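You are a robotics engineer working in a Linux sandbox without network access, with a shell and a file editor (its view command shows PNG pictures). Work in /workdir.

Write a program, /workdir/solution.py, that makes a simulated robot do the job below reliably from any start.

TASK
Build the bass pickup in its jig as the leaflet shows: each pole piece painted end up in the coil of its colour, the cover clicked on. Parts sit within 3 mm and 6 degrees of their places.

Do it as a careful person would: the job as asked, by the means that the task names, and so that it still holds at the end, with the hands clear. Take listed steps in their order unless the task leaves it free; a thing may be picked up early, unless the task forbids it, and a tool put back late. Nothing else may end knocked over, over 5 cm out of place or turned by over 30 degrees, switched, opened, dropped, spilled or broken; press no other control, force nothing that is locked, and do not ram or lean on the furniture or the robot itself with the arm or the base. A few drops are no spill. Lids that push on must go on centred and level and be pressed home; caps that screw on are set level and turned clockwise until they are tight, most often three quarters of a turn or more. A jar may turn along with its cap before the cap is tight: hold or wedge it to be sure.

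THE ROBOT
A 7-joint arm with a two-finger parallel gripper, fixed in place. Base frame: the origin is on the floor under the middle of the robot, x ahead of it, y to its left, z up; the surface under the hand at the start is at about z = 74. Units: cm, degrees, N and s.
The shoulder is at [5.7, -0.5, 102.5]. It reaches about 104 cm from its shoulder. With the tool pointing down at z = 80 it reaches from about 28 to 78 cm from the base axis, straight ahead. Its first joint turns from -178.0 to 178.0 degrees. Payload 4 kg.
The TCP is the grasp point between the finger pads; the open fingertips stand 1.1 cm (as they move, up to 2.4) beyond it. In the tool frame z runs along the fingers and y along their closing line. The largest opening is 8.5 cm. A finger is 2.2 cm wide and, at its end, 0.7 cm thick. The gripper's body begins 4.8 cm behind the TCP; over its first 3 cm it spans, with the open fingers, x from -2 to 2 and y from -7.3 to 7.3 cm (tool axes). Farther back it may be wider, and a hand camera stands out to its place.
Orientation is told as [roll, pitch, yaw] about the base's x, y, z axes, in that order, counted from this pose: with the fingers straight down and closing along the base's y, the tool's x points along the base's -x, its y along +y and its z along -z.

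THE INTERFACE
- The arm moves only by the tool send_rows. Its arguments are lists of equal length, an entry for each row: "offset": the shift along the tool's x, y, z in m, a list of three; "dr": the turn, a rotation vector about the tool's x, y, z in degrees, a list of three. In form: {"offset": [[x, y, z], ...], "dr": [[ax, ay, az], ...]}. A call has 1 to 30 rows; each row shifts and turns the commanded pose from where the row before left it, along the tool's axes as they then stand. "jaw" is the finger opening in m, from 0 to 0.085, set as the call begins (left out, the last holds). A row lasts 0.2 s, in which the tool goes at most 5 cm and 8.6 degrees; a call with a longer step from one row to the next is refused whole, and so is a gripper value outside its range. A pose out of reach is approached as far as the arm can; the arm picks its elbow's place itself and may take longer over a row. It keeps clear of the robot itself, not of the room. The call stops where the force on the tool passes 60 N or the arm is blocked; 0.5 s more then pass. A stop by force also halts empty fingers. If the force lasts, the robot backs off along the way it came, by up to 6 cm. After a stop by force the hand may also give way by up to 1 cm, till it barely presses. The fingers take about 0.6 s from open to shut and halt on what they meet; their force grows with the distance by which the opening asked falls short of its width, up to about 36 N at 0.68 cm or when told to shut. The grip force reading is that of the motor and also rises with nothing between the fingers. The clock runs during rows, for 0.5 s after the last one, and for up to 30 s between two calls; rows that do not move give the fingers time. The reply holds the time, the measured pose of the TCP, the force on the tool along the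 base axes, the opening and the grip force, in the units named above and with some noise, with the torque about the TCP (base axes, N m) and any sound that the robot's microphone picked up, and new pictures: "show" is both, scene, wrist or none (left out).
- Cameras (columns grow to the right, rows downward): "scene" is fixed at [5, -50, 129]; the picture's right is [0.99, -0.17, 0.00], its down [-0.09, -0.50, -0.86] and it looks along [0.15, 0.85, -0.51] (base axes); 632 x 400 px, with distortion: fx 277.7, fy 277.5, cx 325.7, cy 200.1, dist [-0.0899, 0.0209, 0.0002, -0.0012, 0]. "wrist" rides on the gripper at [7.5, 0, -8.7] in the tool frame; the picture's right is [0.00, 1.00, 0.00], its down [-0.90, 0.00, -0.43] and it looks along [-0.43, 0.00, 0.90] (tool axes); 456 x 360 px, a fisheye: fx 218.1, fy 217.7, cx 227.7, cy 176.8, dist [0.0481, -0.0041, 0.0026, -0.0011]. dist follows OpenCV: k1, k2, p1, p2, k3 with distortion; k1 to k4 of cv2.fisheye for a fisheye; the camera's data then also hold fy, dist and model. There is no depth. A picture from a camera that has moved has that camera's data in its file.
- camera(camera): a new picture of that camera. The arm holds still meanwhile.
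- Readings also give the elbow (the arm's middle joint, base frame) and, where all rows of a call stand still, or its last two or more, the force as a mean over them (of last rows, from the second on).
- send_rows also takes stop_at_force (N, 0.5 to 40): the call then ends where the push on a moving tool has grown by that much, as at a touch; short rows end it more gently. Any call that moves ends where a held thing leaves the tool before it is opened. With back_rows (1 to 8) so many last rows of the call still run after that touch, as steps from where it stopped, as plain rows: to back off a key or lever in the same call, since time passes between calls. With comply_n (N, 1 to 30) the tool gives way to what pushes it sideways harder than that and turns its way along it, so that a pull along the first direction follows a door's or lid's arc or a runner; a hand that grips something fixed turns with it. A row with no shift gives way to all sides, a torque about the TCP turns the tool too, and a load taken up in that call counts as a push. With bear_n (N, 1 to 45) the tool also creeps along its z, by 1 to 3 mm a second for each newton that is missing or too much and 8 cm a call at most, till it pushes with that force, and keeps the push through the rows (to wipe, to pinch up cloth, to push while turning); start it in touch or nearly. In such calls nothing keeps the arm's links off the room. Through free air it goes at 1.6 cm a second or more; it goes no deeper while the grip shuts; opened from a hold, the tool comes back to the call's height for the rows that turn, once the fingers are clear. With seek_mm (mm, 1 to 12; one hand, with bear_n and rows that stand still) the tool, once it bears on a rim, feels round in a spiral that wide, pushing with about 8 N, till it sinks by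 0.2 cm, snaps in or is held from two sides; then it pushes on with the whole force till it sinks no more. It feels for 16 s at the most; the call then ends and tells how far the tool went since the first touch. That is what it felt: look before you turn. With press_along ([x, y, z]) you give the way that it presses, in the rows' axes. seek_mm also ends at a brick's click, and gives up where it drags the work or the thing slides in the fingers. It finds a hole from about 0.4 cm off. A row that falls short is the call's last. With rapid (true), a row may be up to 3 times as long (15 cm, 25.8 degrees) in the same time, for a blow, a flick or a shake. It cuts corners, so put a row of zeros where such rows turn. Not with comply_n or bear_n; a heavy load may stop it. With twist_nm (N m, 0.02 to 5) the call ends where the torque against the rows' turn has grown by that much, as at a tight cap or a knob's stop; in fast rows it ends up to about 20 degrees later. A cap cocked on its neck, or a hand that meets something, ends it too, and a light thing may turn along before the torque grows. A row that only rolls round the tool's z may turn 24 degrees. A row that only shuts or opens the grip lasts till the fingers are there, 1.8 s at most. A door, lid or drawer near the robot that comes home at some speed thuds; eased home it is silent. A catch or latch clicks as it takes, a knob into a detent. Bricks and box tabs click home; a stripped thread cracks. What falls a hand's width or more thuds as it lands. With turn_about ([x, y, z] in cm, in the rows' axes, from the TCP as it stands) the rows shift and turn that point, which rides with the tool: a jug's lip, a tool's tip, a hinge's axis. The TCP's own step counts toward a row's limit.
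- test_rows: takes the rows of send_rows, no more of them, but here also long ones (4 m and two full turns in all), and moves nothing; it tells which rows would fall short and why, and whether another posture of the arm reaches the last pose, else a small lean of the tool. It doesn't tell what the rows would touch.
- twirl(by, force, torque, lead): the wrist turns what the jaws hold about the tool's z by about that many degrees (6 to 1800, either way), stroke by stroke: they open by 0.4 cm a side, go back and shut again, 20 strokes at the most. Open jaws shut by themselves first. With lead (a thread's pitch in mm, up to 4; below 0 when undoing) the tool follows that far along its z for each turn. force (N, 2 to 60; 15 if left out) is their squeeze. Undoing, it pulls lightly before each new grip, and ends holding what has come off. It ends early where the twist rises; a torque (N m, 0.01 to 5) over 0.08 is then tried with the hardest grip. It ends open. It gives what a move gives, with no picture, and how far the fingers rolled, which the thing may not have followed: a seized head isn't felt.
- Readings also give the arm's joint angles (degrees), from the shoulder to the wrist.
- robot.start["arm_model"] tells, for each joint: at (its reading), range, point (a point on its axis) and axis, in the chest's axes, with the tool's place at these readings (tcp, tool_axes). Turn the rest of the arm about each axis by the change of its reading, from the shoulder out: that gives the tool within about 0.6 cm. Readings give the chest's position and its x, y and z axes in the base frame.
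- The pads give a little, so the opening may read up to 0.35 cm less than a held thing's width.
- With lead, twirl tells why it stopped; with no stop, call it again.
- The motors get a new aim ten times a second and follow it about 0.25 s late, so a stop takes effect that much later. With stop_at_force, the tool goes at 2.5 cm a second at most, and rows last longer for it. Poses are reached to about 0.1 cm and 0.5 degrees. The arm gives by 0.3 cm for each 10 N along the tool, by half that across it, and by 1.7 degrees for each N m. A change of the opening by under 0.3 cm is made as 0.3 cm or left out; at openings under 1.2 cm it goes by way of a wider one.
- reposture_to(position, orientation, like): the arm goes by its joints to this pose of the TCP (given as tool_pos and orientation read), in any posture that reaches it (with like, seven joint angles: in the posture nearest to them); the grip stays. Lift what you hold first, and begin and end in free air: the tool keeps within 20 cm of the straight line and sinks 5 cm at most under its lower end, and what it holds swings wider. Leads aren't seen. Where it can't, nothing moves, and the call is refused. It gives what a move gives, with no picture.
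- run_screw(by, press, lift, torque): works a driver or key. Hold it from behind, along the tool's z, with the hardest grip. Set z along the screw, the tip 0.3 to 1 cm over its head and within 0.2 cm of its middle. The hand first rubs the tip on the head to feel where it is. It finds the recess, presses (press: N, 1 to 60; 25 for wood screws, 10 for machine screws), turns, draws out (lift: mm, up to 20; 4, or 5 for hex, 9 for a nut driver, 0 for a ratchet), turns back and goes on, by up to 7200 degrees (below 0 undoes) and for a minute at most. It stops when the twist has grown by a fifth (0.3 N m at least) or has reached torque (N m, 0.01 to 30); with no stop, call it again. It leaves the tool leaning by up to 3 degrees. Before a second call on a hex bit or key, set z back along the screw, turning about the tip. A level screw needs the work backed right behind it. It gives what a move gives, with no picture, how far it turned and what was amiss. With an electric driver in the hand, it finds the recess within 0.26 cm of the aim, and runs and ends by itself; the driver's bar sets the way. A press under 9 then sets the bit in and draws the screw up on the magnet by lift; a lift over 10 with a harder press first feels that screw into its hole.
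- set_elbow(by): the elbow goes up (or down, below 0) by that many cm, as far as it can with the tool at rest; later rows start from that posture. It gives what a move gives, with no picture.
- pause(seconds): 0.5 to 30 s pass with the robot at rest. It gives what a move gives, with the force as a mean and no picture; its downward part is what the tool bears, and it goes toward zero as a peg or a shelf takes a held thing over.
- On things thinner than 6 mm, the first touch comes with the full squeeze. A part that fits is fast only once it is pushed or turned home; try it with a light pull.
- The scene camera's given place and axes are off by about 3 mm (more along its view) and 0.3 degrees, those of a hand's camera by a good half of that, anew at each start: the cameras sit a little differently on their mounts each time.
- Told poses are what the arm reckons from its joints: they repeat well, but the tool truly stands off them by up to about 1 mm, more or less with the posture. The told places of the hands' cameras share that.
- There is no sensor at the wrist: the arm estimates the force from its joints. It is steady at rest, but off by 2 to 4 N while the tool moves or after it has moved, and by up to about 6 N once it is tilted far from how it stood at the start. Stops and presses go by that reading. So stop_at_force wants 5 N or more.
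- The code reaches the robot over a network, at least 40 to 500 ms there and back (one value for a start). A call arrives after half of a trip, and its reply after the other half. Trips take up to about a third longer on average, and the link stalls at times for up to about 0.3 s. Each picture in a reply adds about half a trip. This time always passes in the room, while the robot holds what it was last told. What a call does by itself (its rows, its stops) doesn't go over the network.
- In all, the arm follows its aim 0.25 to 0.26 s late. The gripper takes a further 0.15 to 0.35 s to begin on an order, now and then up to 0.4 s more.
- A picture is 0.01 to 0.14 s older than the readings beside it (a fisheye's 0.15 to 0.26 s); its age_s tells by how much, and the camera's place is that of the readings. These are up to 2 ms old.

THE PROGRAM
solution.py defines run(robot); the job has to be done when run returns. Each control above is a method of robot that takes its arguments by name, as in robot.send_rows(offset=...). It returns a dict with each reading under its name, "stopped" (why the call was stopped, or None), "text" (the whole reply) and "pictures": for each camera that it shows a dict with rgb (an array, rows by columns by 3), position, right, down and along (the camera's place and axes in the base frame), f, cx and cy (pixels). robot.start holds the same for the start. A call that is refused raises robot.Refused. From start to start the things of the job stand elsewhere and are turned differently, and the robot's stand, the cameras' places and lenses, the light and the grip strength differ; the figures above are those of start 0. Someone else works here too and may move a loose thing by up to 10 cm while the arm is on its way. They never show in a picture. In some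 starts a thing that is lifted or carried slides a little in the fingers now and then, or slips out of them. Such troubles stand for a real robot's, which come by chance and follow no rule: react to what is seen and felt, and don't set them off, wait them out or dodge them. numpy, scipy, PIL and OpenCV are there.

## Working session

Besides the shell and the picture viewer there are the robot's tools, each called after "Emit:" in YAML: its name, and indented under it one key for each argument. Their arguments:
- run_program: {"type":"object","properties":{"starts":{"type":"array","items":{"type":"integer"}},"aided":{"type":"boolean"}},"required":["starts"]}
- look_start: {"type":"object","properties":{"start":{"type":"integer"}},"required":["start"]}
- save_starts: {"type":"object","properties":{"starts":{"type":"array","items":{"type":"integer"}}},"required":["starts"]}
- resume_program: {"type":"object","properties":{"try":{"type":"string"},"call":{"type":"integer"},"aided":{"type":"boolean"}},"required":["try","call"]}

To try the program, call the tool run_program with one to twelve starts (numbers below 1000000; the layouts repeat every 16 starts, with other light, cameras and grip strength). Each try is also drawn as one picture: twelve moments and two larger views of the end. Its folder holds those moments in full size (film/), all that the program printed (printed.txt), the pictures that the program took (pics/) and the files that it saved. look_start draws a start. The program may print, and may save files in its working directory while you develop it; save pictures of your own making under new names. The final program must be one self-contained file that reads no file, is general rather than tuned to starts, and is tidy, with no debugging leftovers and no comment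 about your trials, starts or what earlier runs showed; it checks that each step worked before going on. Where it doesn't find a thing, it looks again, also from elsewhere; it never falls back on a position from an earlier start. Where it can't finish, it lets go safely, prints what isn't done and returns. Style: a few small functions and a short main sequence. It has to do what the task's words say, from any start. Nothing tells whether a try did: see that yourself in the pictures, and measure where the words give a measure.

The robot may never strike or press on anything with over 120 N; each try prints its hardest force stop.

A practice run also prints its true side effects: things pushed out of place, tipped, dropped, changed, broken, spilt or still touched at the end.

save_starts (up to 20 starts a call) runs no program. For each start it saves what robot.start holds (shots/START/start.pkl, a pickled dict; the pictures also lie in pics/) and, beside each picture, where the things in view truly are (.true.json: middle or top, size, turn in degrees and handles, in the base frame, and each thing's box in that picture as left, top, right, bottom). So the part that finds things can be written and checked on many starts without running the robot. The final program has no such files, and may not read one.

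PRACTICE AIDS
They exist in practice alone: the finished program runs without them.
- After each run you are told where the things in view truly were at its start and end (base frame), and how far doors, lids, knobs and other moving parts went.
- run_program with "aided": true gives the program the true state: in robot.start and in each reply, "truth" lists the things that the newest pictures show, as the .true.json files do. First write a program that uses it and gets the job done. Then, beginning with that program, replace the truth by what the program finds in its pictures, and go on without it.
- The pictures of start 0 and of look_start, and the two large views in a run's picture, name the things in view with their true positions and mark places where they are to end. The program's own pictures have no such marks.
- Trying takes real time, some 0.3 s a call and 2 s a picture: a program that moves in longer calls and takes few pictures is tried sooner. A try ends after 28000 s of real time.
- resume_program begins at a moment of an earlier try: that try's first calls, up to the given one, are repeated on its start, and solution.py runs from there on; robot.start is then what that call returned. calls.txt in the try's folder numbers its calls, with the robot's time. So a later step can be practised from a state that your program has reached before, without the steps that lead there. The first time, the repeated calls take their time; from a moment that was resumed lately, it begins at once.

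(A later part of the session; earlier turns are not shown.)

Emit:
run_program:
  starts: [1008,1021,1031]
  aided: true

```text
start 1008: the program ran to its end; ended at 225 s after 105 calls; force stops 0; side effects: none; picture: runs/050_start1008/film.png
truly, at the start (base frame, cm): red pickup coil middle [64.3, -24.6, 75.5], turned -80.0 degrees; blue pickup coil middle [69.5, -27.5, 75.5], turned -86.0 degrees; pickup cover middle [75.5, -23.1, 75.6], turned -84.0 degrees; pole rack middle [71.1, 14.1, 74.7], turned -90.0 degrees
truly, at the end (base frame, cm): red pickup coil middle [69.9, -7.0, 77.6], turned -90.0 degrees; red tipped pole piece middle [68.1, 20.1, 75.8], turned -90.0 degrees; red tipped pole piece middle [68.1, 8.1, 75.8], turned -90.0 degrees; red tipped pole piece middle [74.1, 16.1, 75.8], turned -90.0 degrees; red tipped pole piece middle [74.1, 12.1, 75.8], turned -90.0 degrees; blue pickup coil middle [72.2, -7.0, 77.6], turned -90.0 degrees; blue tipped pole piece middle [68.1, 16.1, 75.8], turned -90.0 degrees; blue tipped pole piece middle [68.1, 12.1, 75.8], turned -90.0 degrees; blue tipped pole piece middle [74.1, 20.1, 75.8], turned -90.0 degrees; blue tipped pole piece middle [74.1, 8.1, 75.8], turned -90.0 degrees; pickup cover middle [71.0, -7.0, 77.8], turned -90.0 degrees; pickup base plate middle [71.0, -7.0, 77.2], turned -90.0 degrees; pickup jig middle [71.0, -7.0, 75.6], turned -90.0 degrees; pole rack middle [71.1, 14.1, 74.7], turned -90.0 degrees; pickup leaflet middle [96.7, -6.2, 87.3], turned -89.0 degrees; coil board middle [71.0, -27.0, 74.4], turned -90.0 degrees
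seeks 0 sounds [(102, 'snap')] [] cpu 16

start 1021: the program ran to its end; ended at 243 s after 92 calls; force stops 0; side effects: none; picture: runs/050_start1021/film.png
truly, at the start (base frame, cm): red pickup coil middle [54.9, -10.4, 75.4], turned -158.0 degrees; red tipped pole piece middle [63.2, 30.7, 75.8], turned -92.0 degrees; red tipped pole piece middle [69.1, 26.5, 75.8], turned -92.0 degrees; blue pickup coil middle [64.5, -17.5, 75.5], turned -86.0 degrees; blue tipped pole piece middle [63.1, 26.7, 75.8], turned -92.0 degrees; blue tipped pole piece middle [62.9, 22.7, 75.8], turned -92.0 degrees; blue tipped pole piece middle [69.2, 30.5, 75.8], turned -92.0 degrees; blue tipped pole piece middle [68.8, 18.5, 75.8], turned -92.0 degrees; pickup cover middle [73.9, -14.8, 75.6], turned -124.0 degrees; pickup base plate middle [66.0, 3.0, 77.2], turned -90.0 degrees; pickup jig middle [66.0, 3.0, 75.6], turned -90.0 degrees; pole rack middle [66.0, 24.6, 74.7], turned -92.0 degrees; coil board middle [66.0, -17.0, 74.4], turned -90.0 degrees; pickup leaflet middle [90.3, 8.8, 87.3], turned -91.0 degrees
truly, at the end (base frame, cm): red pickup coil middle [64.9, 3.0, 77.6], turned 90.0 degrees; red tipped pole piece middle [63.2, 30.7, 75.8], turned -92.0 degrees; red tipped pole piece middle [62.8, 18.7, 75.8], turned -92.0 degrees; red tipped pole piece middle [69.1, 26.5, 75.8], turned -92.0 degrees; red tipped pole piece middle [68.9, 22.5, 75.8], turned -92.0 degrees; blue pickup coil middle [67.1, 3.0, 77.6], turned -90.0 degrees; blue tipped pole piece middle [63.1, 26.7, 75.8], turned -92.0 degrees; blue tipped pole piece middle [62.9, 22.7, 75.8], turned -92.0 degrees; blue tipped pole piece middle [69.2, 30.5, 75.8], turned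 -92.0 degrees; blue tipped pole piece middle [68.8, 18.5, 75.8], turned -92.0 degrees; pickup cover middle [66.0, 3.0, 77.8], turned 89.0 degrees; pickup base plate middle [66.0, 3.0, 77.2], turned -90.0 degrees; pickup jig middle [66.0, 3.0, 75.6], turned -90.0 degrees; pole rack middle [66.0, 24.6, 74.7], turned -92.0 degrees; pickup leaflet middle [90.3, 8.8, 87.3], turned -91.0 degrees; coil board middle [66.0, -17.0, 74.4], turned -90.0 degrees
seeks 0 sounds [(89, 'snap')] [] cpu 15

start 1031: the program ran to its end; ended at 224 s after 102 calls; force stops 0; side effects: none; picture: runs/050_start1031/film.png
truly, at the start (base frame, cm): red pickup coil middle [53.5, -31.5, 75.5], turned -94.0 degrees; blue pickup coil middle [59.5, -32.5, 75.5], turned -86.0 degrees; pickup cover middle [67.0, -32.0, 75.6], turned -95.0 degrees; t-shirt middle [59.8, 35.5, 75.1], its own corners (two of the hem, then the upper outer ends) [[75.5, 40.0, 74.9], [75.5, 30.8, 75.0], [65.3, 25.5, 75.0], [65.3, 45.6, 75.0]], the middle of its top edge [78.1, 35.5, 74.2], 29% lying open
truly, at the end (base frame, cm): red pickup coil middle [59.8, -11.9, 77.6], turned -90.0 degrees; red tipped pole piece middle [58.0, 15.0, 75.8], turned -90.0 degrees; red tipped pole piece middle [58.0, 3.0, 75.8], turned -90.0 degrees; red tipped pole piece middle [64.0, 11.0, 75.8], turned -90.0 degrees; red tipped pole piece middle [64.0, 7.0, 75.8], turned -90.0 degrees; blue pickup coil middle [62.1, -12.0, 77.6], turned -90.0 degrees; blue tipped pole piece middle [58.0, 11.0, 75.8], turned -90.0 degrees; blue tipped pole piece middle [58.0, 7.0, 75.8], turned -90.0 degrees; blue tipped pole piece middle [64.0, 15.0, 75.8], turned -90.0 degrees; blue tipped pole piece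 middle [64.0, 3.0, 75.8], turned -90.0 degrees; pickup cover middle [60.9, -12.0, 77.8], turned -90.0 degrees; pickup base plate middle [60.9, -12.0, 77.2], turned -90.0 degrees; pickup jig middle [61.0, -12.0, 75.6], turned -90.0 degrees; pole rack middle [61.0, 9.0, 74.7], turned -90.0 degrees; pickup leaflet middle [84.8, -19.6, 87.3], turned -87.0 degrees; coil board middle [61.0, -32.0, 74.4], turned -90.0 degrees
seeks 0 sounds [(98, 'snap')] [(99, 'press_cover', 'the held thing left the tool')] cpu 16
```

```bash
cd /workdir && cp dev/sol.py solution.py && cd dev && for k in 1008 1021 1031; do echo $k; grep -E "^[0-9]+ jaws<close_on" ../runs/050_start$k/trace.txt | sed -E 's/ F \[[^]]*\]//' | cut -c1-100; done; cd .. ; python dev/endview.py 047 048 | cut -c1-110
```

```text
1008
18 jaws<close_on<pick_loose  [69.7, -27.91, 78.57] [0.5, -0.3, 94.0] w 0.0 t 58.7
19 jaws<close_on<pick_loose  [69.66, -27.88, 78.53] [0.8, -0.5, 94.0] w 3.4 t 60.5
28 jaws<close_on<pick_loose  [71.24, -29.51, 78.18] [1.2, 5.0, 94.6] w 2.12 t 81.0
45 jaws<close_on<pick_loose  [64.5, -25.04, 78.59] [0.3, 0.0, 99.6] w 0.0 t 115.7
46 jaws<close_on<pick_loose  [64.44, -25.01, 78.5] [0.2, 0.0, 99.6] w 3.27 t 117.5
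55 jaws<close_on<pick_loose  [65.34, -24.88, 78.29] [-0.1, 0.1, 99.3] w 2.08 t 137.0
81 jaws<close_on<pick_loose  [75.46, -23.26, 78.02] [-3.7, 5.1, 96.2] w 5.12 t 186.0
1021
18 jaws<close_on<pick_loose  [64.56, -17.93, 78.33] [1.1, -0.2, 94.0] w 2.09 t 69.3
35 jaws<close_on<pick_loose  [54.72, -10.39, 78.52] [4.4, 9.2, -158.1] w 0.0 t 110.5
36 jaws<close_on<pick_loose  [54.64, -10.38, 78.42] [4.5, 9.1, -158.1] w 3.28 t 112.8
45 jaws<close_on<pick_loose  [56.29, -13.28, 78.22] [0.9, 0.3, -158.0] w 2.09 t 134.3
68 jaws<close_on<pick_loose  [74.12, -14.67, 78.19] [0.1, -0.2, -124.4] w 5.08 t 190.5
1031
18 jaws<close_on<pick_loose  [59.53, -32.84, 78.58] [1.1, 0.0, 93.5] w 0.0 t 59.8
19 jaws<close_on<pick_loose  [59.51, -32.89, 78.55] [0.9, 0.0, 93.5] w 3.28 t 61.6
28 jaws<close_on<pick_loose  [60.83, -32.8, 78.15] [0.7, -0.1, 93.4] w 2.12 t 81.8
45 jaws<close_on<pick_loose  [53.44, -31.81, 78.59] [0.2, 0.0, 86.1] w 0.0 t 116.7
46 jaws<close_on<pick_loose  [53.43, -31.84, 78.52] [0.2, 0.0, 86.1] w 3.39 t 118.5
55 jaws<close_on<pick_loose  [54.93, -31.95, 78.28] [0.1, 0.4, 86.1] w 2.09 t 139.3
78 jaws<close_on<pick_loose  [66.9, -32.33, 78.1] [-0.2, -0.2, 84.6] w 5.13 t 185.1
runs/047_start1004 74 printed: '' watch [((74, -7, 99), 1), ((74, 4, 99), 1)]
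runs/047_start1005 71 printed: '' watch [((69, 3, 99), 1), ((69, 14, 99), 1)]
runs/047_start1006 71 printed: '' watch [((64, -7, 99), 1), ((64, 4, 99), 1)]
runs/047_start1007 71 printed: '' watch [((64, 8, 99), 1), ((64, 19, 99), 1)]
runs/047_start1008 68 printed: 'Not finished: the red coil does not sit on its pins. The steps from there on a
runs/047_start1009 71 printed: '' watch [((69, -2, 99), 1), ((69, 9, 99), 1)]
runs/047_start1010 74 printed: '' watch [((69, 3, 99), 1), ((69, 14, 99), 1)]
runs/047_start1011 71 printed: '' watch [((69, 8, 99), 1), ((69, 19, 99), 1)]
runs/048_start1012 71 printed: '' watch [((69, -7, 99), 1), ((69, 4, 99), 1)]
runs/048_start1013 71 printed: '' watch [((74, 3, 99), 1), ((74, 14, 99), 1)]
runs/048_start1014 74 printed: '' watch [((74, -12, 99), 1), ((74, -1, 99), 1)]
runs/048_start1015 75 printed: '' watch [((64, -12, 99), 1), ((64, -1, 99), 1)]
runs/048_start1016 71 printed: '' watch [((69, 3, 99), 1), ((69, 14, 99), 1)]
runs/048_start1017 71 printed: '' watch [((64, -2, 99), 1), ((64, 9, 99), 1)]
runs/048_start1018 72 printed: '' watch [((69, -2, 99), 1), ((69, 9, 99), 1)]
runs/048_start1019 71 printed: '' watch [((64, -7, 99), 1), ((64, 4, 99), 1)]
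```

```bash
cd /workdir && cmp dev/sol.py solution.py && cp dev/sol.py dev/sol_v8.py
```

```text
(no output)
```

Emit:
run_program:
  starts: [2000,2001,2002,2003,2004,2005,2006,2007]
  aided: false

```text
start 2000: the program ran to its end; ended at 447 s after 225 calls; force stops 0; side effects: none; picture: runs/051_start2000/film.png
truly, at the start (base frame, cm): red pickup coil middle [64.3, -24.6, 75.5], turned -80.0 degrees; red tipped pole piece middle [68.1, 20.1, 75.8], turned -90.0 degrees; red tipped pole piece middle [68.1, 8.1, 75.8], turned -90.0 degrees; blue pickup coil middle [69.5, -27.5, 75.5], turned -86.0 degrees; blue tipped pole piece middle [68.1, 16.1, 75.8], turned -90.0 degrees; blue tipped pole piece middle [68.1, 12.1, 75.8], turned -90.0 degrees; pickup cover middle [75.5, -23.1, 75.6], turned -84.0 degrees; pole rack middle [71.1, 14.1, 74.7], turned -90.0 degrees
truly, at the end (base frame, cm): red pickup coil middle [69.9, -7.0, 77.6], turned -90.0 degrees; red tipped pole piece middle [70.0, -4.2, 77.9], turned -89.0 degrees; red tipped pole piece middle [70.0, -6.1, 77.9], turned -88.0 degrees; red tipped pole piece middle [69.9, -8.0, 77.9], turned -89.0 degrees; red tipped pole piece middle [69.9, -9.9, 77.9], turned -89.0 degrees; blue pickup coil middle [72.2, -7.0, 77.6], turned -90.0 degrees; blue tipped pole piece middle [72.2, -4.1, 77.9], turned -74.0 degrees; blue tipped pole piece middle [72.2, -6.0, 77.9], turned -88.0 degrees; blue tipped pole piece middle [72.2, -8.0, 77.9], turned -89.0 degrees; blue tipped pole piece middle [72.2, -9.9, 77.9], turned -89.0 degrees; pickup cover middle [71.0, -7.0, 77.8], turned -90.0 degrees; pickup base plate middle [71.0, -7.0, 77.2], turned -90.0 degrees; pickup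 jig middle [71.0, -7.0, 75.6], turned -90.0 degrees; pole rack middle [71.1, 14.1, 74.7], turned -90.0 degrees; pickup leaflet middle [96.7, -6.2, 87.3], turned -89.0 degrees; coil board middle [71.0, -27.0, 74.4], turned -90.0 degrees

start 2001: the program ran to its end; ended at 435 s after 212 calls; force stops 0; side effects: none; picture: runs/051_start2001/film.png
truly, at the start (base frame, cm): red pickup coil middle [60.1, -13.3, 75.1], turned 174.0 degrees; blue pickup coil middle [58.5, -21.3, 75.5], turned 35.0 degrees; pickup cover middle [73.4, -17.7, 75.6], turned -30.0 degrees; pickup base plate middle [66.0, -2.0, 77.2], turned -90.0 degrees; coil board middle [66.0, -22.0, 74.4], turned -90.0 degrees; pickup jig middle [66.0, -2.0, 75.6], turned -90.0 degrees
truly, at the end (base frame, cm): red pickup coil middle [64.9, -2.0, 77.6], turned 90.0 degrees; red tipped pole piece middle [64.8, -1.0, 77.9], turned -105.0 degrees; red tipped pole piece middle [64.8, 0.9, 77.9], turned -107.0 degrees; red tipped pole piece middle [64.9, -4.9, 77.9], turned -107.0 degrees; red tipped pole piece middle [64.9, -3.0, 77.9], turned -107.0 degrees; blue pickup coil middle [67.1, -2.0, 77.6], turned -90.0 degrees; blue tipped pole piece middle [67.1, -1.0, 77.9], turned -107.0 degrees; blue tipped pole piece middle [67.1, 0.9, 77.9], turned -106.0 degrees; blue tipped pole piece middle [67.2, -4.9, 77.9], turned -108.0 degrees; blue tipped pole piece middle [67.1, -2.9, 77.9], turned -106.0 degrees; pickup cover middle [66.0, -2.0, 77.8], turned -90.0 degrees; pickup base plate middle [66.0, -2.0, 77.2], turned -90.0 degrees; pickup jig middle [66.0, -2.0, 75.6], turned -90.0 degrees; pole rack middle [66.2, 19.4, 74.7], turned -95.0 degrees; pickup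 leaflet middle [91.2, -4.1, 87.3], turned -93.0 degrees; coil board middle [66.0, -22.0, 74.4], turned -90.0 degrees

start 2002: the program ran to its end; ended at 426 s after 218 calls; force stops 0; side effects: none; picture: runs/051_start2002/film.png
truly, at the start (base frame, cm): red pickup coil middle [54.9, -8.6, 75.1], turned -140.0 degrees; blue pickup coil middle [73.0, -16.9, 75.5], turned 139.0 degrees; pickup cover middle [66.0, -9.3, 75.5], turned 179.0 degrees; pickup base plate middle [66.0, 3.0, 77.2], turned -90.0 degrees; pickup jig middle [66.0, 3.0, 75.6], turned -90.0 degrees; pole rack middle [66.0, 24.0, 74.7], turned -90.0 degrees
truly, at the end (base frame, cm): red pickup coil middle [64.9, 2.9, 77.6], turned 90.0 degrees; red tipped pole piece middle [64.9, 3.9, 77.9], turned -81.0 degrees; red tipped pole piece middle [64.9, 5.9, 77.9], turned -78.0 degrees; red tipped pole piece middle [64.9, 0.1, 78.0], turned -88.0 degrees; red tipped pole piece middle [64.9, 2.0, 77.9], turned -87.0 degrees; blue pickup coil middle [67.2, 3.0, 77.6], turned 90.0 degrees; blue tipped pole piece middle [67.2, 3.9, 77.9], turned -86.0 degrees; blue tipped pole piece middle [67.2, 5.9, 77.9], turned -91.0 degrees; blue tipped pole piece middle [67.2, 0.1, 78.0], turned -90.0 degrees; blue tipped pole piece middle [67.2, 2.0, 77.9], turned -92.0 degrees; pickup cover middle [66.1, 3.0, 77.8], turned 89.0 degrees; pickup base plate middle [66.1, 3.0, 77.2], turned -90.0 degrees; pickup jig middle [66.0, 3.0, 75.6], turned -90.0 degrees; pole rack middle [66.0, 24.0, 74.7], turned -90.0 degrees; pickup leaflet middle [90.8, 4.4, 87.3], turned -95.0 degrees; coil board middle [65.9, -17.0, 74.4], turned -90.0 degrees

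start 2003: the program ran to its end; ended at 418 s after 208 calls; force stops 0; side effects: none; picture: runs/051_start2003/film.png
truly, at the start (base frame, cm): red pickup coil middle [57.2, -8.8, 75.5], turned 115.0 degrees; red tipped pole piece middle [63.7, 36.1, 75.8], turned -94.0 degrees; red tipped pole piece middle [63.0, 24.1, 75.8], turned -94.0 degrees; red tipped pole piece middle [69.5, 31.7, 75.8], turned -94.0 degrees; red tipped pole piece middle [69.2, 27.7, 75.8], turned -94.0 degrees; blue pickup coil middle [66.5, -11.3, 75.5], turned -63.0 degrees; blue tipped pole piece middle [63.5, 32.1, 75.8], turned -94.0 degrees; blue tipped pole piece middle [63.2, 28.1, 75.8], turned -94.0 degrees; blue tipped pole piece middle [69.7, 35.7, 75.8], turned -94.0 degrees; blue tipped pole piece middle [69.0, 23.7, 75.8], turned -94.0 degrees; pickup cover middle [75.1, -7.4, 75.6], turned 72.0 degrees
truly, at the end (base frame, cm): red pickup coil middle [64.9, 8.0, 77.6], turned 91.0 degrees; red tipped pole piece middle [64.9, 8.9, 77.9], turned -100.0 degrees; red tipped pole piece middle [64.9, 10.9, 77.9], turned -101.0 degrees; red tipped pole piece middle [65.0, 5.1, 77.9], turned -100.0 degrees; red tipped pole piece middle [64.9, 7.1, 77.9], turned -101.0 degrees; blue pickup coil middle [67.2, 8.0, 77.6], turned -90.0 degrees; blue tipped pole piece middle [67.2, 8.9, 77.9], turned -100.0 degrees; blue tipped pole piece middle [67.3, 10.9, 77.9], turned -101.0 degrees; blue tipped pole piece middle [67.3, 5.1, 77.9], turned -100.0 degrees; blue tipped pole piece middle [67.2, 7.0, 77.9], turned -100.0 degrees; pickup cover middle [66.1, 8.0, 77.8], turned 90.0 degrees; pickup base plate middle [66.1, 8.0, 77.2], turned -90.0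 degrees; pickup jig middle [66.0, 8.0, 75.6], turned -90.0 degrees; pole rack middle [66.3, 29.9, 74.7], turned -94.0 degrees; pickup leaflet middle [90.6, 10.3, 87.3], turned -88.0 degrees; coil board middle [66.0, -12.0, 74.4], turned -90.0 degrees

start 2004: the program ran to its end; ended at 483 s after 213 calls; force stops 0; side effects: none; picture: runs/051_start2004/film.png
truly, at the start (base frame, cm): red pickup coil middle [58.7, -30.0, 75.5], turned 125.0 degrees; blue pickup coil middle [54.4, -19.8, 75.3], turned -175.0 degrees; pickup cover middle [71.3, -24.2, 75.6], turned 88.0 degrees; t-shirt middle [64.8, 40.5, 75.1], its own corners (two of the hem, then the upper outer ends) [[80.5, 45.0, 74.9], [80.5, 35.8, 75.0], [70.3, 30.5, 75.0], [70.3, 50.6, 75.0]], the middle of its top edge [83.1, 40.5, 74.2], 29% lying open; pole rack middle [66.0, 14.0, 74.7], turned -90.0 degrees
truly, at the end (base frame, cm): red pickup coil middle [64.9, -7.0, 77.6], turned 90.0 degrees; red tipped pole piece middle [64.9, -4.1, 77.9], turned -82.0 degrees; red tipped pole piece middle [64.9, -6.1, 77.9], turned -81.0 degrees; red tipped pole piece middle [64.9, -8.0, 77.9], turned -85.0 degrees; red tipped pole piece middle [64.9, -9.9, 77.9], turned -90.0 degrees; blue pickup coil middle [67.2, -7.0, 77.6], turned 90.0 degrees; blue tipped pole piece middle [67.2, -4.1, 77.9], turned -85.0 degrees; blue tipped pole piece middle [67.2, -6.1, 77.9], turned -83.0 degrees; blue tipped pole piece middle [67.2, -8.0, 77.9], turned -90.0 degrees; blue tipped pole piece middle [67.2, -9.9, 77.9], turned -90.0 degrees; pickup cover middle [66.0, -7.0, 77.8], turned 90.0 degrees; pickup base plate middle [66.0, -7.0, 77.2], turned -90.0 degrees; pickup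 jig middle [66.0, -7.0, 75.6], turned -90.0 degrees; pole rack middle [66.0, 14.0, 74.7], turned -90.0 degrees; pickup leaflet middle [89.6, -15.2, 87.3], turned -92.0 degrees; coil board middle [66.0, -27.0, 74.4], turned -90.0 degrees

start 2005: the program ran to its end; ended at 670 s after 307 calls; force stops 0; side effects: none; picture: runs/051_start2005/film.png
truly, at the start (base frame, cm): red pickup coil middle [63.5, -16.5, 75.5], turned -94.0 degrees; blue pickup coil middle [69.5, -17.5, 75.5], turned -86.0 degrees; pickup cover middle [77.0, -17.0, 75.6], turned -95.0 degrees; pickup base plate middle [71.0, 3.0, 77.2], turned -90.0 degrees; pole rack middle [71.5, 24.8, 74.7], turned -96.0 degrees; pickup jig middle [71.0, 3.0, 75.6], turned -90.0 degrees
truly, at the end (base frame, cm): red pickup coil middle [69.9, 3.0, 77.6], turned -90.0 degrees; red tipped pole piece middle [69.9, 3.9, 77.9], turned -106.0 degrees; red tipped pole piece middle [69.9, 5.9, 77.9], turned -105.0 degrees; red tipped pole piece middle [69.9, 0.1, 77.9], turned -106.0 degrees; red tipped pole piece middle [69.9, 2.0, 77.9], turned -107.0 degrees; blue pickup coil middle [72.2, 3.0, 77.6], turned -90.0 degrees; blue tipped pole piece middle [72.2, 3.9, 77.9], turned -105.0 degrees; blue tipped pole piece middle [72.2, 5.9, 77.9], turned -105.0 degrees; blue tipped pole piece middle [72.2, 0.1, 77.9], turned -105.0 degrees; blue tipped pole piece middle [72.2, 2.0, 77.9], turned -106.0 degrees; pickup cover middle [71.1, 3.0, 77.8], turned -90.0 degrees; pickup base plate middle [71.1, 3.0, 77.2], turned -90.0 degrees; pickup jig middle [71.0, 3.0, 75.6], turned -90.0 degrees; pole rack middle [71.5, 24.8, 74.7], turned -96.0 degrees; pickup leaflet middle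 [94.7, 0.3, 87.3], turned -87.0 degrees; coil board middle [71.0, -17.0, 74.4], turned -90.0 degrees

start 2006: the program ran to its end; ended at 441 s after 222 calls; force stops 0; side effects: none; picture: runs/051_start2006/film.png
truly, at the start (base frame, cm): red pickup coil middle [63.5, -31.5, 75.5], turned -94.0 degrees; blue pickup coil middle [69.5, -32.5, 75.5], turned -86.0 degrees; pickup cover middle [77.4, -35.1, 75.6], turned 60.0 degrees; t-shirt middle [69.8, 35.5, 75.1], its own corners (two of the hem, then the upper outer ends) [[85.5, 40.0, 74.9], [85.5, 30.8, 75.0], [75.3, 25.5, 75.0], [75.3, 45.6, 75.0]], the middle of its top edge [88.1, 35.5, 74.2], 29% lying open; pole rack middle [71.0, 9.0, 74.7], turned -90.0 degrees
truly, at the end (base frame, cm): red pickup coil middle [69.9, -12.0, 77.6], turned -89.0 degrees; red tipped pole piece middle [69.9, -9.1, 77.9], turned -90.0 degrees; red tipped pole piece middle [69.9, -11.0, 77.9], turned -90.0 degrees; red tipped pole piece middle [70.0, -12.9, 77.9], turned -90.0 degrees; red tipped pole piece middle [70.0, -14.9, 77.9], turned -90.0 degrees; blue pickup coil middle [72.2, -12.0, 77.6], turned -90.0 degrees; blue tipped pole piece middle [72.2, -9.1, 77.9], turned -91.0 degrees; blue tipped pole piece middle [72.2, -11.0, 77.9], turned -89.0 degrees; blue tipped pole piece middle [72.1, -14.9, 77.9], turned -84.0 degrees; blue tipped pole piece middle [72.1, -13.0, 77.9], turned -99.0 degrees; pickup cover middle [71.0, -12.0, 77.8], turned 90.0 degrees; pickup base plate middle [71.0, -12.0, 77.2], turned -90.0 degrees; pickup jig middle [71.0, -12.0, 75.6], turned -90.0 degrees; pole rack middle [71.0, 9.0, 74.7], turned -90.0 degrees; pickup leaflet middle [93.5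, -10.2, 87.3], turned -90.0 degrees; coil board middle [71.0, -32.0, 74.4], turned -90.0 degrees

start 2007: the program ran to its end; ended at 411 s after 205 calls; force stops 0; side effects: none; picture: runs/051_start2007/film.png
truly, at the start (base frame, cm): red pickup coil middle [53.5, -31.5, 75.5], turned -94.0 degrees; blue pickup coil middle [59.5, -32.5, 75.5], turned -86.0 degrees; pickup cover middle [67.0, -32.0, 75.6], turned -95.0 degrees; pickup base plate middle [61.0, -12.0, 77.2], turned -90.0 degrees; coil board middle [61.0, -32.0, 74.4], turned -90.0 degrees; pickup jig middle [61.0, -12.0, 75.6], turned -90.0 degrees
truly, at the end (base frame, cm): red pickup coil middle [59.9, -12.0, 77.6], turned -90.0 degrees; red tipped pole piece middle [59.9, -11.1, 77.9], turned -90.0 degrees; red tipped pole piece middle [59.9, -9.1, 77.9], turned -90.0 degrees; red tipped pole piece middle [59.9, -14.9, 77.9], turned -90.0 degrees; red tipped pole piece middle [59.9, -13.0, 77.9], turned -90.0 degrees; blue pickup coil middle [62.1, -12.0, 77.6], turned -91.0 degrees; blue tipped pole piece middle [62.1, -11.1, 77.9], turned -90.0 degrees; blue tipped pole piece middle [62.2, -9.1, 77.9], turned -90.0 degrees; blue tipped pole piece middle [62.1, -15.0, 77.9], turned -89.0 degrees; blue tipped pole piece middle [62.1, -13.0, 77.9], turned -91.0 degrees; pickup cover middle [61.0, -12.0, 77.8], turned -90.0 degrees; pickup base plate middle [61.0, -12.0, 77.2], turned -90.0 degrees; pickup jig middle [61.0, -12.0, 75.6], turned -90.0 degrees; pole rack middle [61.0, 9.0, 74.7], turned -90.0 degrees; pickup leaflet middle [84.8, -19.6, 87.3], turned -87.0 degrees; coil board middle [61.0, -32.0, 74.4], turned -90.0 degrees
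```

Emit:
run_program:
  starts: [2008,2009,2010,2011,2012,2013,2014,2015]
  aided: false

```text
start 2008: the program ran to its end; ended at 416 s after 209 calls; force stops 0; side effects: none; picture: runs/052_start2008/film.png
truly, at the start (base frame, cm): red pickup coil middle [58.5, -16.5, 75.5], turned -94.0 degrees; blue pickup coil middle [64.5, -17.5, 75.5], turned -86.0 degrees; pickup cover middle [73.8, -15.3, 75.6], turned -83.0 degrees; coil board middle [66.0, -17.0, 74.4], turned -90.0 degrees
truly, at the end (base frame, cm): red pickup coil middle [64.9, 3.1, 77.6], turned -89.0 degrees; red tipped pole piece middle [64.8, 5.9, 77.9], turned -90.0 degrees; red tipped pole piece middle [64.9, 4.0, 77.9], turned -90.0 degrees; red tipped pole piece middle [64.9, 2.1, 77.9], turned -90.0 degrees; red tipped pole piece middle [65.0, 0.2, 77.9], turned -90.0 degrees; blue pickup coil middle [67.1, 3.0, 77.6], turned -89.0 degrees; blue tipped pole piece middle [67.1, 5.9, 77.9], turned -86.0 degrees; blue tipped pole piece middle [67.2, 4.0, 77.9], turned -86.0 degrees; blue tipped pole piece middle [67.1, 2.0, 77.9], turned -90.0 degrees; blue tipped pole piece middle [67.2, 0.1, 77.9], turned -90.0 degrees; pickup cover middle [66.0, 3.0, 77.8], turned -90.0 degrees; pickup base plate middle [66.0, 3.0, 77.2], turned -90.0 degrees; pickup jig middle [66.0, 3.0, 75.6], turned -90.0 degrees; pole rack middle [66.0, 24.0, 74.7], turned -90.0 degrees; pickup leaflet middle [91.2, 1.1, 87.3], turned -89.0 degrees; coil board middle [66.0, -17.0, 74.4], turned -90.0 degrees

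start 2009: the program ran to its end; ended at 419 s after 213 calls; force stops 0; side effects: none; picture: runs/052_start2009/film.png
truly, at the start (base frame, cm): red pickup coil middle [54.2, -22.8, 75.5], turned 26.0 degrees; red tipped pole piece middle [58.0, 25.0, 75.8], turned -90.0 degrees; red tipped pole piece middle [58.0, 13.0, 75.8], turned -90.0 degrees; red tipped pole piece middle [64.0, 21.0, 75.8], turned -90.0 degrees; red tipped pole piece middle [64.0, 17.0, 75.8], turned -90.0 degrees; blue pickup coil middle [60.9, -13.7, 75.2], turned -10.0 degrees; blue tipped pole piece middle [58.0, 21.0, 75.8], turned -90.0 degrees; blue tipped pole piece middle [58.0, 17.0, 75.8], turned -90.0 degrees; blue tipped pole piece middle [64.0, 25.0, 75.8], turned -90.0 degrees; blue tipped pole piece middle [64.0, 13.0, 75.8], turned -90.0 degrees; pickup cover middle [67.1, -24.9, 75.6], turned -49.0 degrees; pickup base plate middle [61.0, -2.0, 77.2], turned -90.0 degrees; pickup jig middle [61.0, -2.0, 75.6], turned -90.0 degrees; coil board middle [61.0, -22.0, 74.4], turned -90.0 degrees; pole rack middle [61.0, 19.0, 74.7], turned -90.0 degrees
truly, at the end (base frame, cm): red pickup coil middle [59.9, -2.0, 77.6], turned -90.0 degrees; red tipped pole piece middle [60.0, -1.1, 77.9], turned -90.0 degrees; red tipped pole piece middle [60.0, 0.9, 77.9], turned -90.0 degrees; red tipped pole piece middle [60.0, -4.9, 77.9], turned -90.0 degrees; red tipped pole piece middle [59.9, -3.0, 77.9], turned -90.0 degrees; blue pickup coil middle [62.2, -2.0, 77.6], turned -91.0 degrees; blue tipped pole piece middle [62.2, -1.1, 77.9], turned -90.0 degrees; blue tipped pole piece middle [62.2, 0.9, 77.9], turned -91.0 degrees; blue tipped pole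 piece middle [62.2, -4.9, 77.9], turned -89.0 degrees; blue tipped pole piece middle [62.2, -3.0, 77.9], turned -92.0 degrees; pickup cover middle [61.0, -2.1, 77.8], turned -90.0 degrees; pickup base plate middle [61.0, -2.1, 77.2], turned -90.0 degrees; pickup jig middle [61.0, -2.0, 75.6], turned -90.0 degrees; pole rack middle [61.0, 19.0, 74.7], turned -90.0 degrees; pickup leaflet middle [85.3, -7.9, 87.3], turned -84.0 degrees; coil board middle [61.0, -22.0, 74.4], turned -90.0 degrees

start 2010: the program ran to its end; ended at 408 s after 214 calls; force stops 0; side effects: none; picture: runs/052_start2010/film.png
truly, at the start (base frame, cm): red pickup coil middle [54.7, -15.0, 75.4], turned -161.0 degrees; red tipped pole piece middle [63.0, 25.0, 75.8], turned -90.0 degrees; red tipped pole piece middle [63.0, 13.0, 75.8], turned -90.0 degrees; red tipped pole piece middle [69.0, 21.0, 75.8], turned -90.0 degrees; red tipped pole piece middle [69.0, 17.0, 75.8], turned -90.0 degrees; blue pickup coil middle [66.4, -13.6, 75.2], turned 160.0 degrees; blue tipped pole piece middle [63.0, 21.0, 75.8], turned -90.0 degrees; blue tipped pole piece middle [63.0, 17.0, 75.8], turned -90.0 degrees; blue tipped pole piece middle [69.0, 25.0, 75.8], turned -90.0 degrees; blue tipped pole piece middle [69.0, 13.0, 75.8], turned -90.0 degrees; pickup cover middle [73.7, -25.1, 75.6], turned -87.0 degrees; pickup base plate middle [66.0, -2.0, 77.2], turned -90.0 degrees; pickup jig middle [66.0, -2.0, 75.6], turned -90.0 degrees; coil board middle [66.0, -22.0, 74.4], turned -90.0 degrees; pole rack middle [66.0, 19.0, 74.7], turned -90.0 degrees
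truly, at the end (base frame, cm): red pickup coil middle [64.9, -2.0, 77.6], turned 90.0 degrees; red tipped pole piece middle [64.9, -1.0, 77.9], turned -90.0 degrees; red tipped pole piece middle [65.0, 0.9, 77.9], turned -90.0 degrees; red tipped pole piece middle [64.9, -4.9, 77.9], turned -90.0 degrees; red tipped pole piece middle [65.0, -3.0, 77.9], turned -90.0 degrees; blue pickup coil middle [67.2, -2.0, 77.6], turned 90.0 degrees; blue tipped pole piece middle [67.2, -1.0, 77.9], turned -89.0 degrees; blue tipped pole piece middle [67.2, 0.9, 77.9], turned -86.0 degrees; blue tipped pole piece middle [67.2, -4.9, 77.9], turned -89.0 degrees; blue tipped pole piece middle [67.2, -3.0, 77.9], turned -89.0 degrees; pickup cover middle [66.1, -2.0, 77.8], turned -90.0 degrees; pickup base plate middle [66.1, -2.0, 77.2], turned -90.0 degrees; pickup jig middle [66.0, -2.0, 75.6], turned -90.0 degrees; pole rack middle [66.0, 19.0, 74.7], turned -90.0 degrees; pickup leaflet middle [90.7, -4.0, 87.3], turned -85.0 degrees; coil board middle [66.0, -22.0, 74.4], turned -90.0 degrees

start 2011: the program ran to its end; ended at 638 s after 324 calls; force stops 0; side effects: none; picture: runs/052_start2011/film.png
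truly, at the start (base frame, cm): red pickup coil middle [53.5, -26.5, 75.5], turned -94.0 degrees; blue pickup coil middle [58.3, -20.5, 75.5], turned -101.0 degrees; pickup cover middle [66.6, -22.4, 75.6], turned -123.0 degrees; pickup base plate middle [61.0, -7.0, 77.2], turned -90.0 degrees; pickup jig middle [61.0, -7.0, 75.6], turned -90.0 degrees; pole rack middle [60.8, 14.5, 74.7], turned -93.0 degrees
truly, at the end (base frame, cm): red pickup coil middle [59.9, -7.0, 77.6], turned -90.0 degrees; red tipped pole piece middle [59.9, -6.1, 77.9], turned -99.0 degrees; red tipped pole piece middle [59.9, -4.2, 77.9], turned -106.0 degrees; red tipped pole piece middle [59.9, -10.0, 77.9], turned -99.0 degrees; red tipped pole piece middle [59.9, -8.0, 77.9], turned -99.0 degrees; blue pickup coil middle [62.2, -7.1, 77.6], turned -90.0 degrees; blue tipped pole piece middle [62.2, -6.2, 77.9], turned -105.0 degrees; blue tipped pole piece middle [62.2, -4.2, 77.9], turned -103.0 degrees; blue tipped pole piece middle [62.2, -10.0, 77.9], turned 132.0 degrees; blue tipped pole piece middle [62.2, -8.1, 77.9], turned -105.0 degrees; pickup cover middle [61.0, -7.1, 77.8], turned 91.0 degrees; pickup base plate middle [61.0, -7.1, 77.2], turned -90.0 degrees; pickup jig middle [61.0, -7.0, 75.6], turned -90.0 degrees; pole rack middle [60.8, 14.5, 74.7], turned -93.0 degrees; pickup leaflet middle [84.4, -15.0, 87.3], turned -89.0 degrees; coil board middle [61.0, -27.0, 74.4], turned -90.0 degrees

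start 2012: the program ran to its end; ended at 490 s after 229 calls; force stops 0; side effects: none; picture: runs/052_start2012/film.png
truly, at the start (base frame, cm): red pickup coil middle [63.5, -26.5, 75.5], turned -94.0 degrees; blue pickup coil middle [69.5, -27.5, 75.5], turned -86.0 degrees; pickup cover middle [79.8, -25.2, 75.6], turned 95.0 degrees; pole rack middle [71.0, 14.0, 74.7], turned -90.0 degrees; t-shirt middle [69.8, 40.5, 75.1], its own corners (two of the hem, then the upper outer ends) [[85.5, 45.0, 74.9], [85.5, 35.8, 75.0], [75.3, 30.5, 75.0], [75.3, 50.6, 75.0]], the middle of its top edge [88.1, 40.5, 74.2], 29% lying open; pickup base plate middle [71.0, -7.0, 77.2], turned -90.0 degrees
truly, at the end (base frame, cm): red pickup coil middle [69.9, -6.9, 77.6], turned -90.0 degrees; red tipped pole piece middle [69.9, -4.0, 77.9], turned -90.0 degrees; red tipped pole piece middle [69.9, -6.0, 77.9], turned -90.0 degrees; red tipped pole piece middle [70.0, -9.8, 77.9], turned -90.0 degrees; red tipped pole piece middle [70.0, -7.9, 77.9], turned -91.0 degrees; blue pickup coil middle [72.2, -7.0, 77.6], turned -90.0 degrees; blue tipped pole piece middle [72.2, -4.1, 77.9], turned -90.0 degrees; blue tipped pole piece middle [72.2, -6.0, 77.9], turned -90.0 degrees; blue tipped pole piece middle [72.2, -9.9, 77.9], turned -90.0 degrees; blue tipped pole piece middle [72.2, -8.0, 77.9], turned -90.0 degrees; pickup cover middle [71.0, -7.0, 77.8], turned 90.0 degrees; pickup base plate middle [71.0, -7.0, 77.2], turned -90.0 degrees; pickup jig middle [71.0, -7.0, 75.6], turned -90.0 degrees; pole rack middle [71.0, 14.0, 74.7], turned -90.0 degrees; pickup leaflet middle [96.0, -9.5, 87.3], turned -90.0 degrees; coil board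 middle [71.0, -27.0, 74.4], turned -90.0 degrees

start 2013: the program ran to its end; ended at 452 s after 214 calls; force stops 0; side effects: none; picture: runs/052_start2013/film.png
truly, at the start (base frame, cm): red pickup coil middle [54.9, -10.4, 75.4], turned -158.0 degrees; red tipped pole piece middle [63.2, 30.7, 75.8], turned -92.0 degrees; red tipped pole piece middle [62.8, 18.7, 75.8], turned -92.0 degrees; red tipped pole piece middle [69.1, 26.5, 75.8], turned -92.0 degrees; red tipped pole piece middle [68.9, 22.5, 75.8], turned -92.0 degrees; blue pickup coil middle [64.5, -17.5, 75.5], turned -86.0 degrees; blue tipped pole piece middle [63.1, 26.7, 75.8], turned -92.0 degrees; blue tipped pole piece middle [62.9, 22.7, 75.8], turned -92.0 degrees; blue tipped pole piece middle [69.2, 30.5, 75.8], turned -92.0 degrees; blue tipped pole piece middle [68.8, 18.5, 75.8], turned -92.0 degrees; pickup cover middle [73.9, -14.8, 75.6], turned -124.0 degrees; pickup base plate middle [66.0, 3.0, 77.2], turned -90.0 degrees; pickup jig middle [66.0, 3.0, 75.6], turned -90.0 degrees; coil board middle [66.0, -17.0, 74.4], turned -90.0 degrees; pole rack middle [66.0, 24.6, 74.7], turned -92.0 degrees
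truly, at the end (base frame, cm): red pickup coil middle [64.9, 2.9, 77.6], turned 91.0 degrees; red tipped pole piece middle [64.8, 3.9, 77.9], turned -96.0 degrees; red tipped pole piece middle [64.8, 5.8, 77.9], turned -97.0 degrees; red tipped pole piece middle [64.9, 0.0, 77.9], turned -95.0 degrees; red tipped pole piece middle [64.9, 1.9, 77.9], turned -95.0 degrees; blue pickup coil middle [67.1, 2.9, 77.6], turned -89.0 degrees; blue tipped pole piece middle [67.1, 3.9, 77.9], turned -96.0 degrees; blue tipped pole piece middle [67.1, 5.8, 77.9], turned -102.0 degrees; blue tipped pole piece middle [67.2, 0.1, 77.9], turned -95.0 degrees; blue tipped pole piece middle [67.2, 1.9, 77.9], turned -100.0 degrees; pickup cover middle [66.0, 3.0, 77.8], turned 90.0 degrees; pickup base plate middle [66.0, 3.0, 77.2], turned -90.0 degrees; pickup jig middle [66.0, 3.0, 75.6], turned -90.0 degrees; pole rack middle [66.0, 24.6, 74.7], turned -92.0 degrees; pickup leaflet middle [90.3, 8.8, 87.3], turned -91.0 degrees; coil board middle [66.0, -17.0, 74.4], turned -90.0 degrees

start 2014: the program ran to its end; ended at 390 s after 204 calls; force stops 0; side effects: none; picture: runs/052_start2014/film.png
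truly, at the start (base frame, cm): red pickup coil middle [52.9, -26.8, 75.5], turned -91.0 degrees; red tipped pole piece middle [58.0, 20.0, 75.8], turned -90.0 degrees; red tipped pole piece middle [58.0, 8.0, 75.8], turned -90.0 degrees; red tipped pole piece middle [64.0, 16.0, 75.8], turned -90.0 degrees; red tipped pole piece middle [64.0, 12.0, 75.8], turned -90.0 degrees; blue pickup coil middle [59.2, -21.2, 75.5], turned 98.0 degrees; blue tipped pole piece middle [58.0, 16.0, 75.8], turned -90.0 degrees; blue tipped pole piece middle [58.0, 12.0, 75.8], turned -90.0 degrees; blue tipped pole piece middle [64.0, 20.0, 75.8], turned -90.0 degrees; blue tipped pole piece middle [64.0, 8.0, 75.8], turned -90.0 degrees; pickup cover middle [66.8, -29.0, 75.6], turned 1.0 degrees; coil board middle [60.4, -26.9, 74.4], turned -87.0 degrees; pickup base plate middle [61.0, -7.0, 77.2], turned -90.0 degrees; pickup jig middle [61.0, -7.0, 75.6], turned -90.0 degrees
truly, at the end (base frame, cm): red pickup coil middle [59.9, -7.1, 77.6], turned -90.0 degrees; red tipped pole piece middle [59.9, -6.1, 77.9], turned -90.0 degrees; red tipped pole piece middle [59.9, -4.2, 78.0], turned -89.0 degrees; red tipped pole piece middle [59.9, -9.9, 77.9], turned -90.0 degrees; red tipped pole piece middle [59.9, -8.0, 77.9], turned -90.0 degrees; blue pickup coil middle [62.2, -7.0, 77.6], turned 90.0 degrees; blue tipped pole piece middle [62.2, -6.1, 77.9], turned -91.0 degrees; blue tipped pole piece middle [62.2, -4.1, 77.9], turned -90.0 degrees; blue tipped pole piece middle [62.2, -9.9, 77.9], turned -90.0 degrees; blue tipped pole piece middle [62.2, -8.0, 77.9], turned -90.0 degrees; pickup cover middle [61.0, -7.0, 77.8], turned -89.0 degrees; pickup base plate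 middle [61.0, -7.0, 77.2], turned -90.0 degrees; pickup jig middle [61.0, -7.0, 75.6], turned -90.0 degrees; pole rack middle [61.0, 14.0, 74.7], turned -90.0 degrees; pickup leaflet middle [84.8, -16.8, 87.3], turned -87.0 degrees; coil board middle [60.4, -26.9, 74.4], turned -87.0 degrees

start 2015: the program ran to its end; ended at 421 s after 202 calls; force stops 0; side effects: none; picture: runs/052_start2015/film.png
truly, at the start (base frame, cm): red pickup coil middle [52.2, -15.6, 75.5], turned 82.0 degrees; red tipped pole piece middle [58.0, 35.0, 75.8], turned -90.0 degrees; red tipped pole piece middle [58.0, 23.0, 75.8], turned -90.0 degrees; red tipped pole piece middle [64.0, 31.0, 75.8], turned -90.0 degrees; red tipped pole piece middle [64.0, 27.0, 75.8], turned -90.0 degrees; blue pickup coil middle [59.5, -12.5, 75.5], turned -86.0 degrees; blue tipped pole piece middle [58.0, 31.0, 75.8], turned -90.0 degrees; blue tipped pole piece middle [58.0, 27.0, 75.8], turned -90.0 degrees; blue tipped pole piece middle [64.0, 35.0, 75.8], turned -90.0 degrees; blue tipped pole piece middle [64.0, 23.0, 75.8], turned -90.0 degrees; pickup cover middle [69.6, -12.9, 75.6], turned 98.0 degrees; coil board middle [61.0, -12.0, 74.4], turned -90.0 degrees
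truly, at the end (base frame, cm): red pickup coil middle [59.9, 8.1, 77.6], turned 90.0 degrees; red tipped pole piece middle [59.9, 11.0, 77.9], turned -89.0 degrees; red tipped pole piece middle [59.9, 9.0, 77.9], turned -90.0 degrees; red tipped pole piece middle [59.9, 7.1, 77.9], turned -90.0 degrees; red tipped pole piece middle [59.9, 5.2, 77.9], turned -90.0 degrees; blue pickup coil middle [62.2, 8.1, 77.6], turned -90.0 degrees; blue tipped pole piece middle [62.2, 9.0, 77.9], turned -90.0 degrees; blue tipped pole piece middle [62.2, 11.0, 77.9], turned -90.0 degrees; blue tipped pole piece middle [62.2, 7.1, 77.9], turned -90.0 degrees; blue tipped pole piece middle [62.2, 5.2, 77.9], turned -90.0 degrees; pickup cover middle [61.0, 8.0, 77.8], turned 90.0 degrees; pickup base plate middle [61.0, 8.0, 77.2], turned -90.0 degrees; pickup jig middle [61.0, 8.0, 75.6], turned -90.0 degrees; pole rack middle [61.0, 29.0, 74.7], turned -90.0 degrees; pickup leaflet middle [85.5, 5.1, 87.3], turned -93.0 degrees; coil board middle [61.0, -12.0, 74.4], turned -90.0 degrees
```

```bash
cd /workdir; cmp dev/sol.py solution.py && echo same; python dev/endview.py 051 052; cat dev/seq.py | head -40
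```

```text
same
runs/051_start2000 76 printed: '' watch [((74, -7, 99), 1), ((74, 4, 99), 1)]
runs/051_start2001 71 printed: '' watch [((69, -2, 99), 1), ((69, 9, 99), 1)]
runs/051_start2002 74 printed: '' watch [((69, 3, 99), 1), ((69, 14, 99), 1)]
runs/051_start2003 71 printed: '' watch [((69, 8, 99), 1), ((69, 19, 99), 1)]
runs/051_start2004 71 printed: '' watch [((69, -7, 99), 1), ((69, 4, 99), 1)]
runs/051_start2005 116 printed: '' watch [((74, 3, 99), 1), ((74, 14, 99), 1)]
runs/051_start2006 74 printed: '' watch [((74, -12, 99), 1), ((74, -1, 99), 1)]
runs/051_start2007 71 printed: '' watch [((64, -12, 99), 1), ((64, -1, 99), 1)]
runs/052_start2008 71 printed: '' watch [((69, 3, 99), 1), ((69, 14, 99), 1)]
runs/052_start2009 71 printed: '' watch [((64, -2, 99), 1), ((64, 9, 99), 1)]
runs/052_start2010 71 printed: '' watch [((69, -2, 99), 1), ((69, 9, 99), 1)]
runs/052_start2011 114 printed: '' watch [((64, -7, 99), 5), ((64, 4, 99), 5)]
runs/052_start2012 78 printed: '' watch [((74, -7, 99), 1), ((74, 4, 99), 1)]
runs/052_start2013 71 printed: '' watch [((69, 3, 99), 1), ((69, 14, 99), 1)]
runs/052_start2014 71 printed: '' watch [((64, -7, 99), 1), ((64, 4, 99), 1)]
runs/052_start2015 71 printed: '' watch [((64, 8, 99), 1), ((64, 19, 99), 1)]
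import sys, glob, json, cv2, numpy as np
d=glob.glob(f'runs/*_start{sys.argv[1]}')[-1]
a,b=int(sys.argv[2]),int(sys.argv[3]); out=sys.argv[4]
ps=sorted(glob.glob(d+'/pics/*_wrist.png'))[a:b]
tiles=[]
for i,p in enumerate(ps):
    j=json.load(open(p[:-3]+'json'))
    t=cv2.resize(cv2.imread(p)[:300,48:408],(240,200),interpolation=cv2.INTER_AREA)
    cv2.putText(t,f"{a+i} "+' '.join(f'{x:.0f}' for x in j['position']),(3,14),0,.45,(0,255,255),1); tiles.append(t)
while len(tiles)%7: tiles.append(tiles[0]*0)
cv2.imwrite(out,np.vstack([np.hstack(tiles[i:i+7]) for i in range(0,len(tiles),7)]))
```

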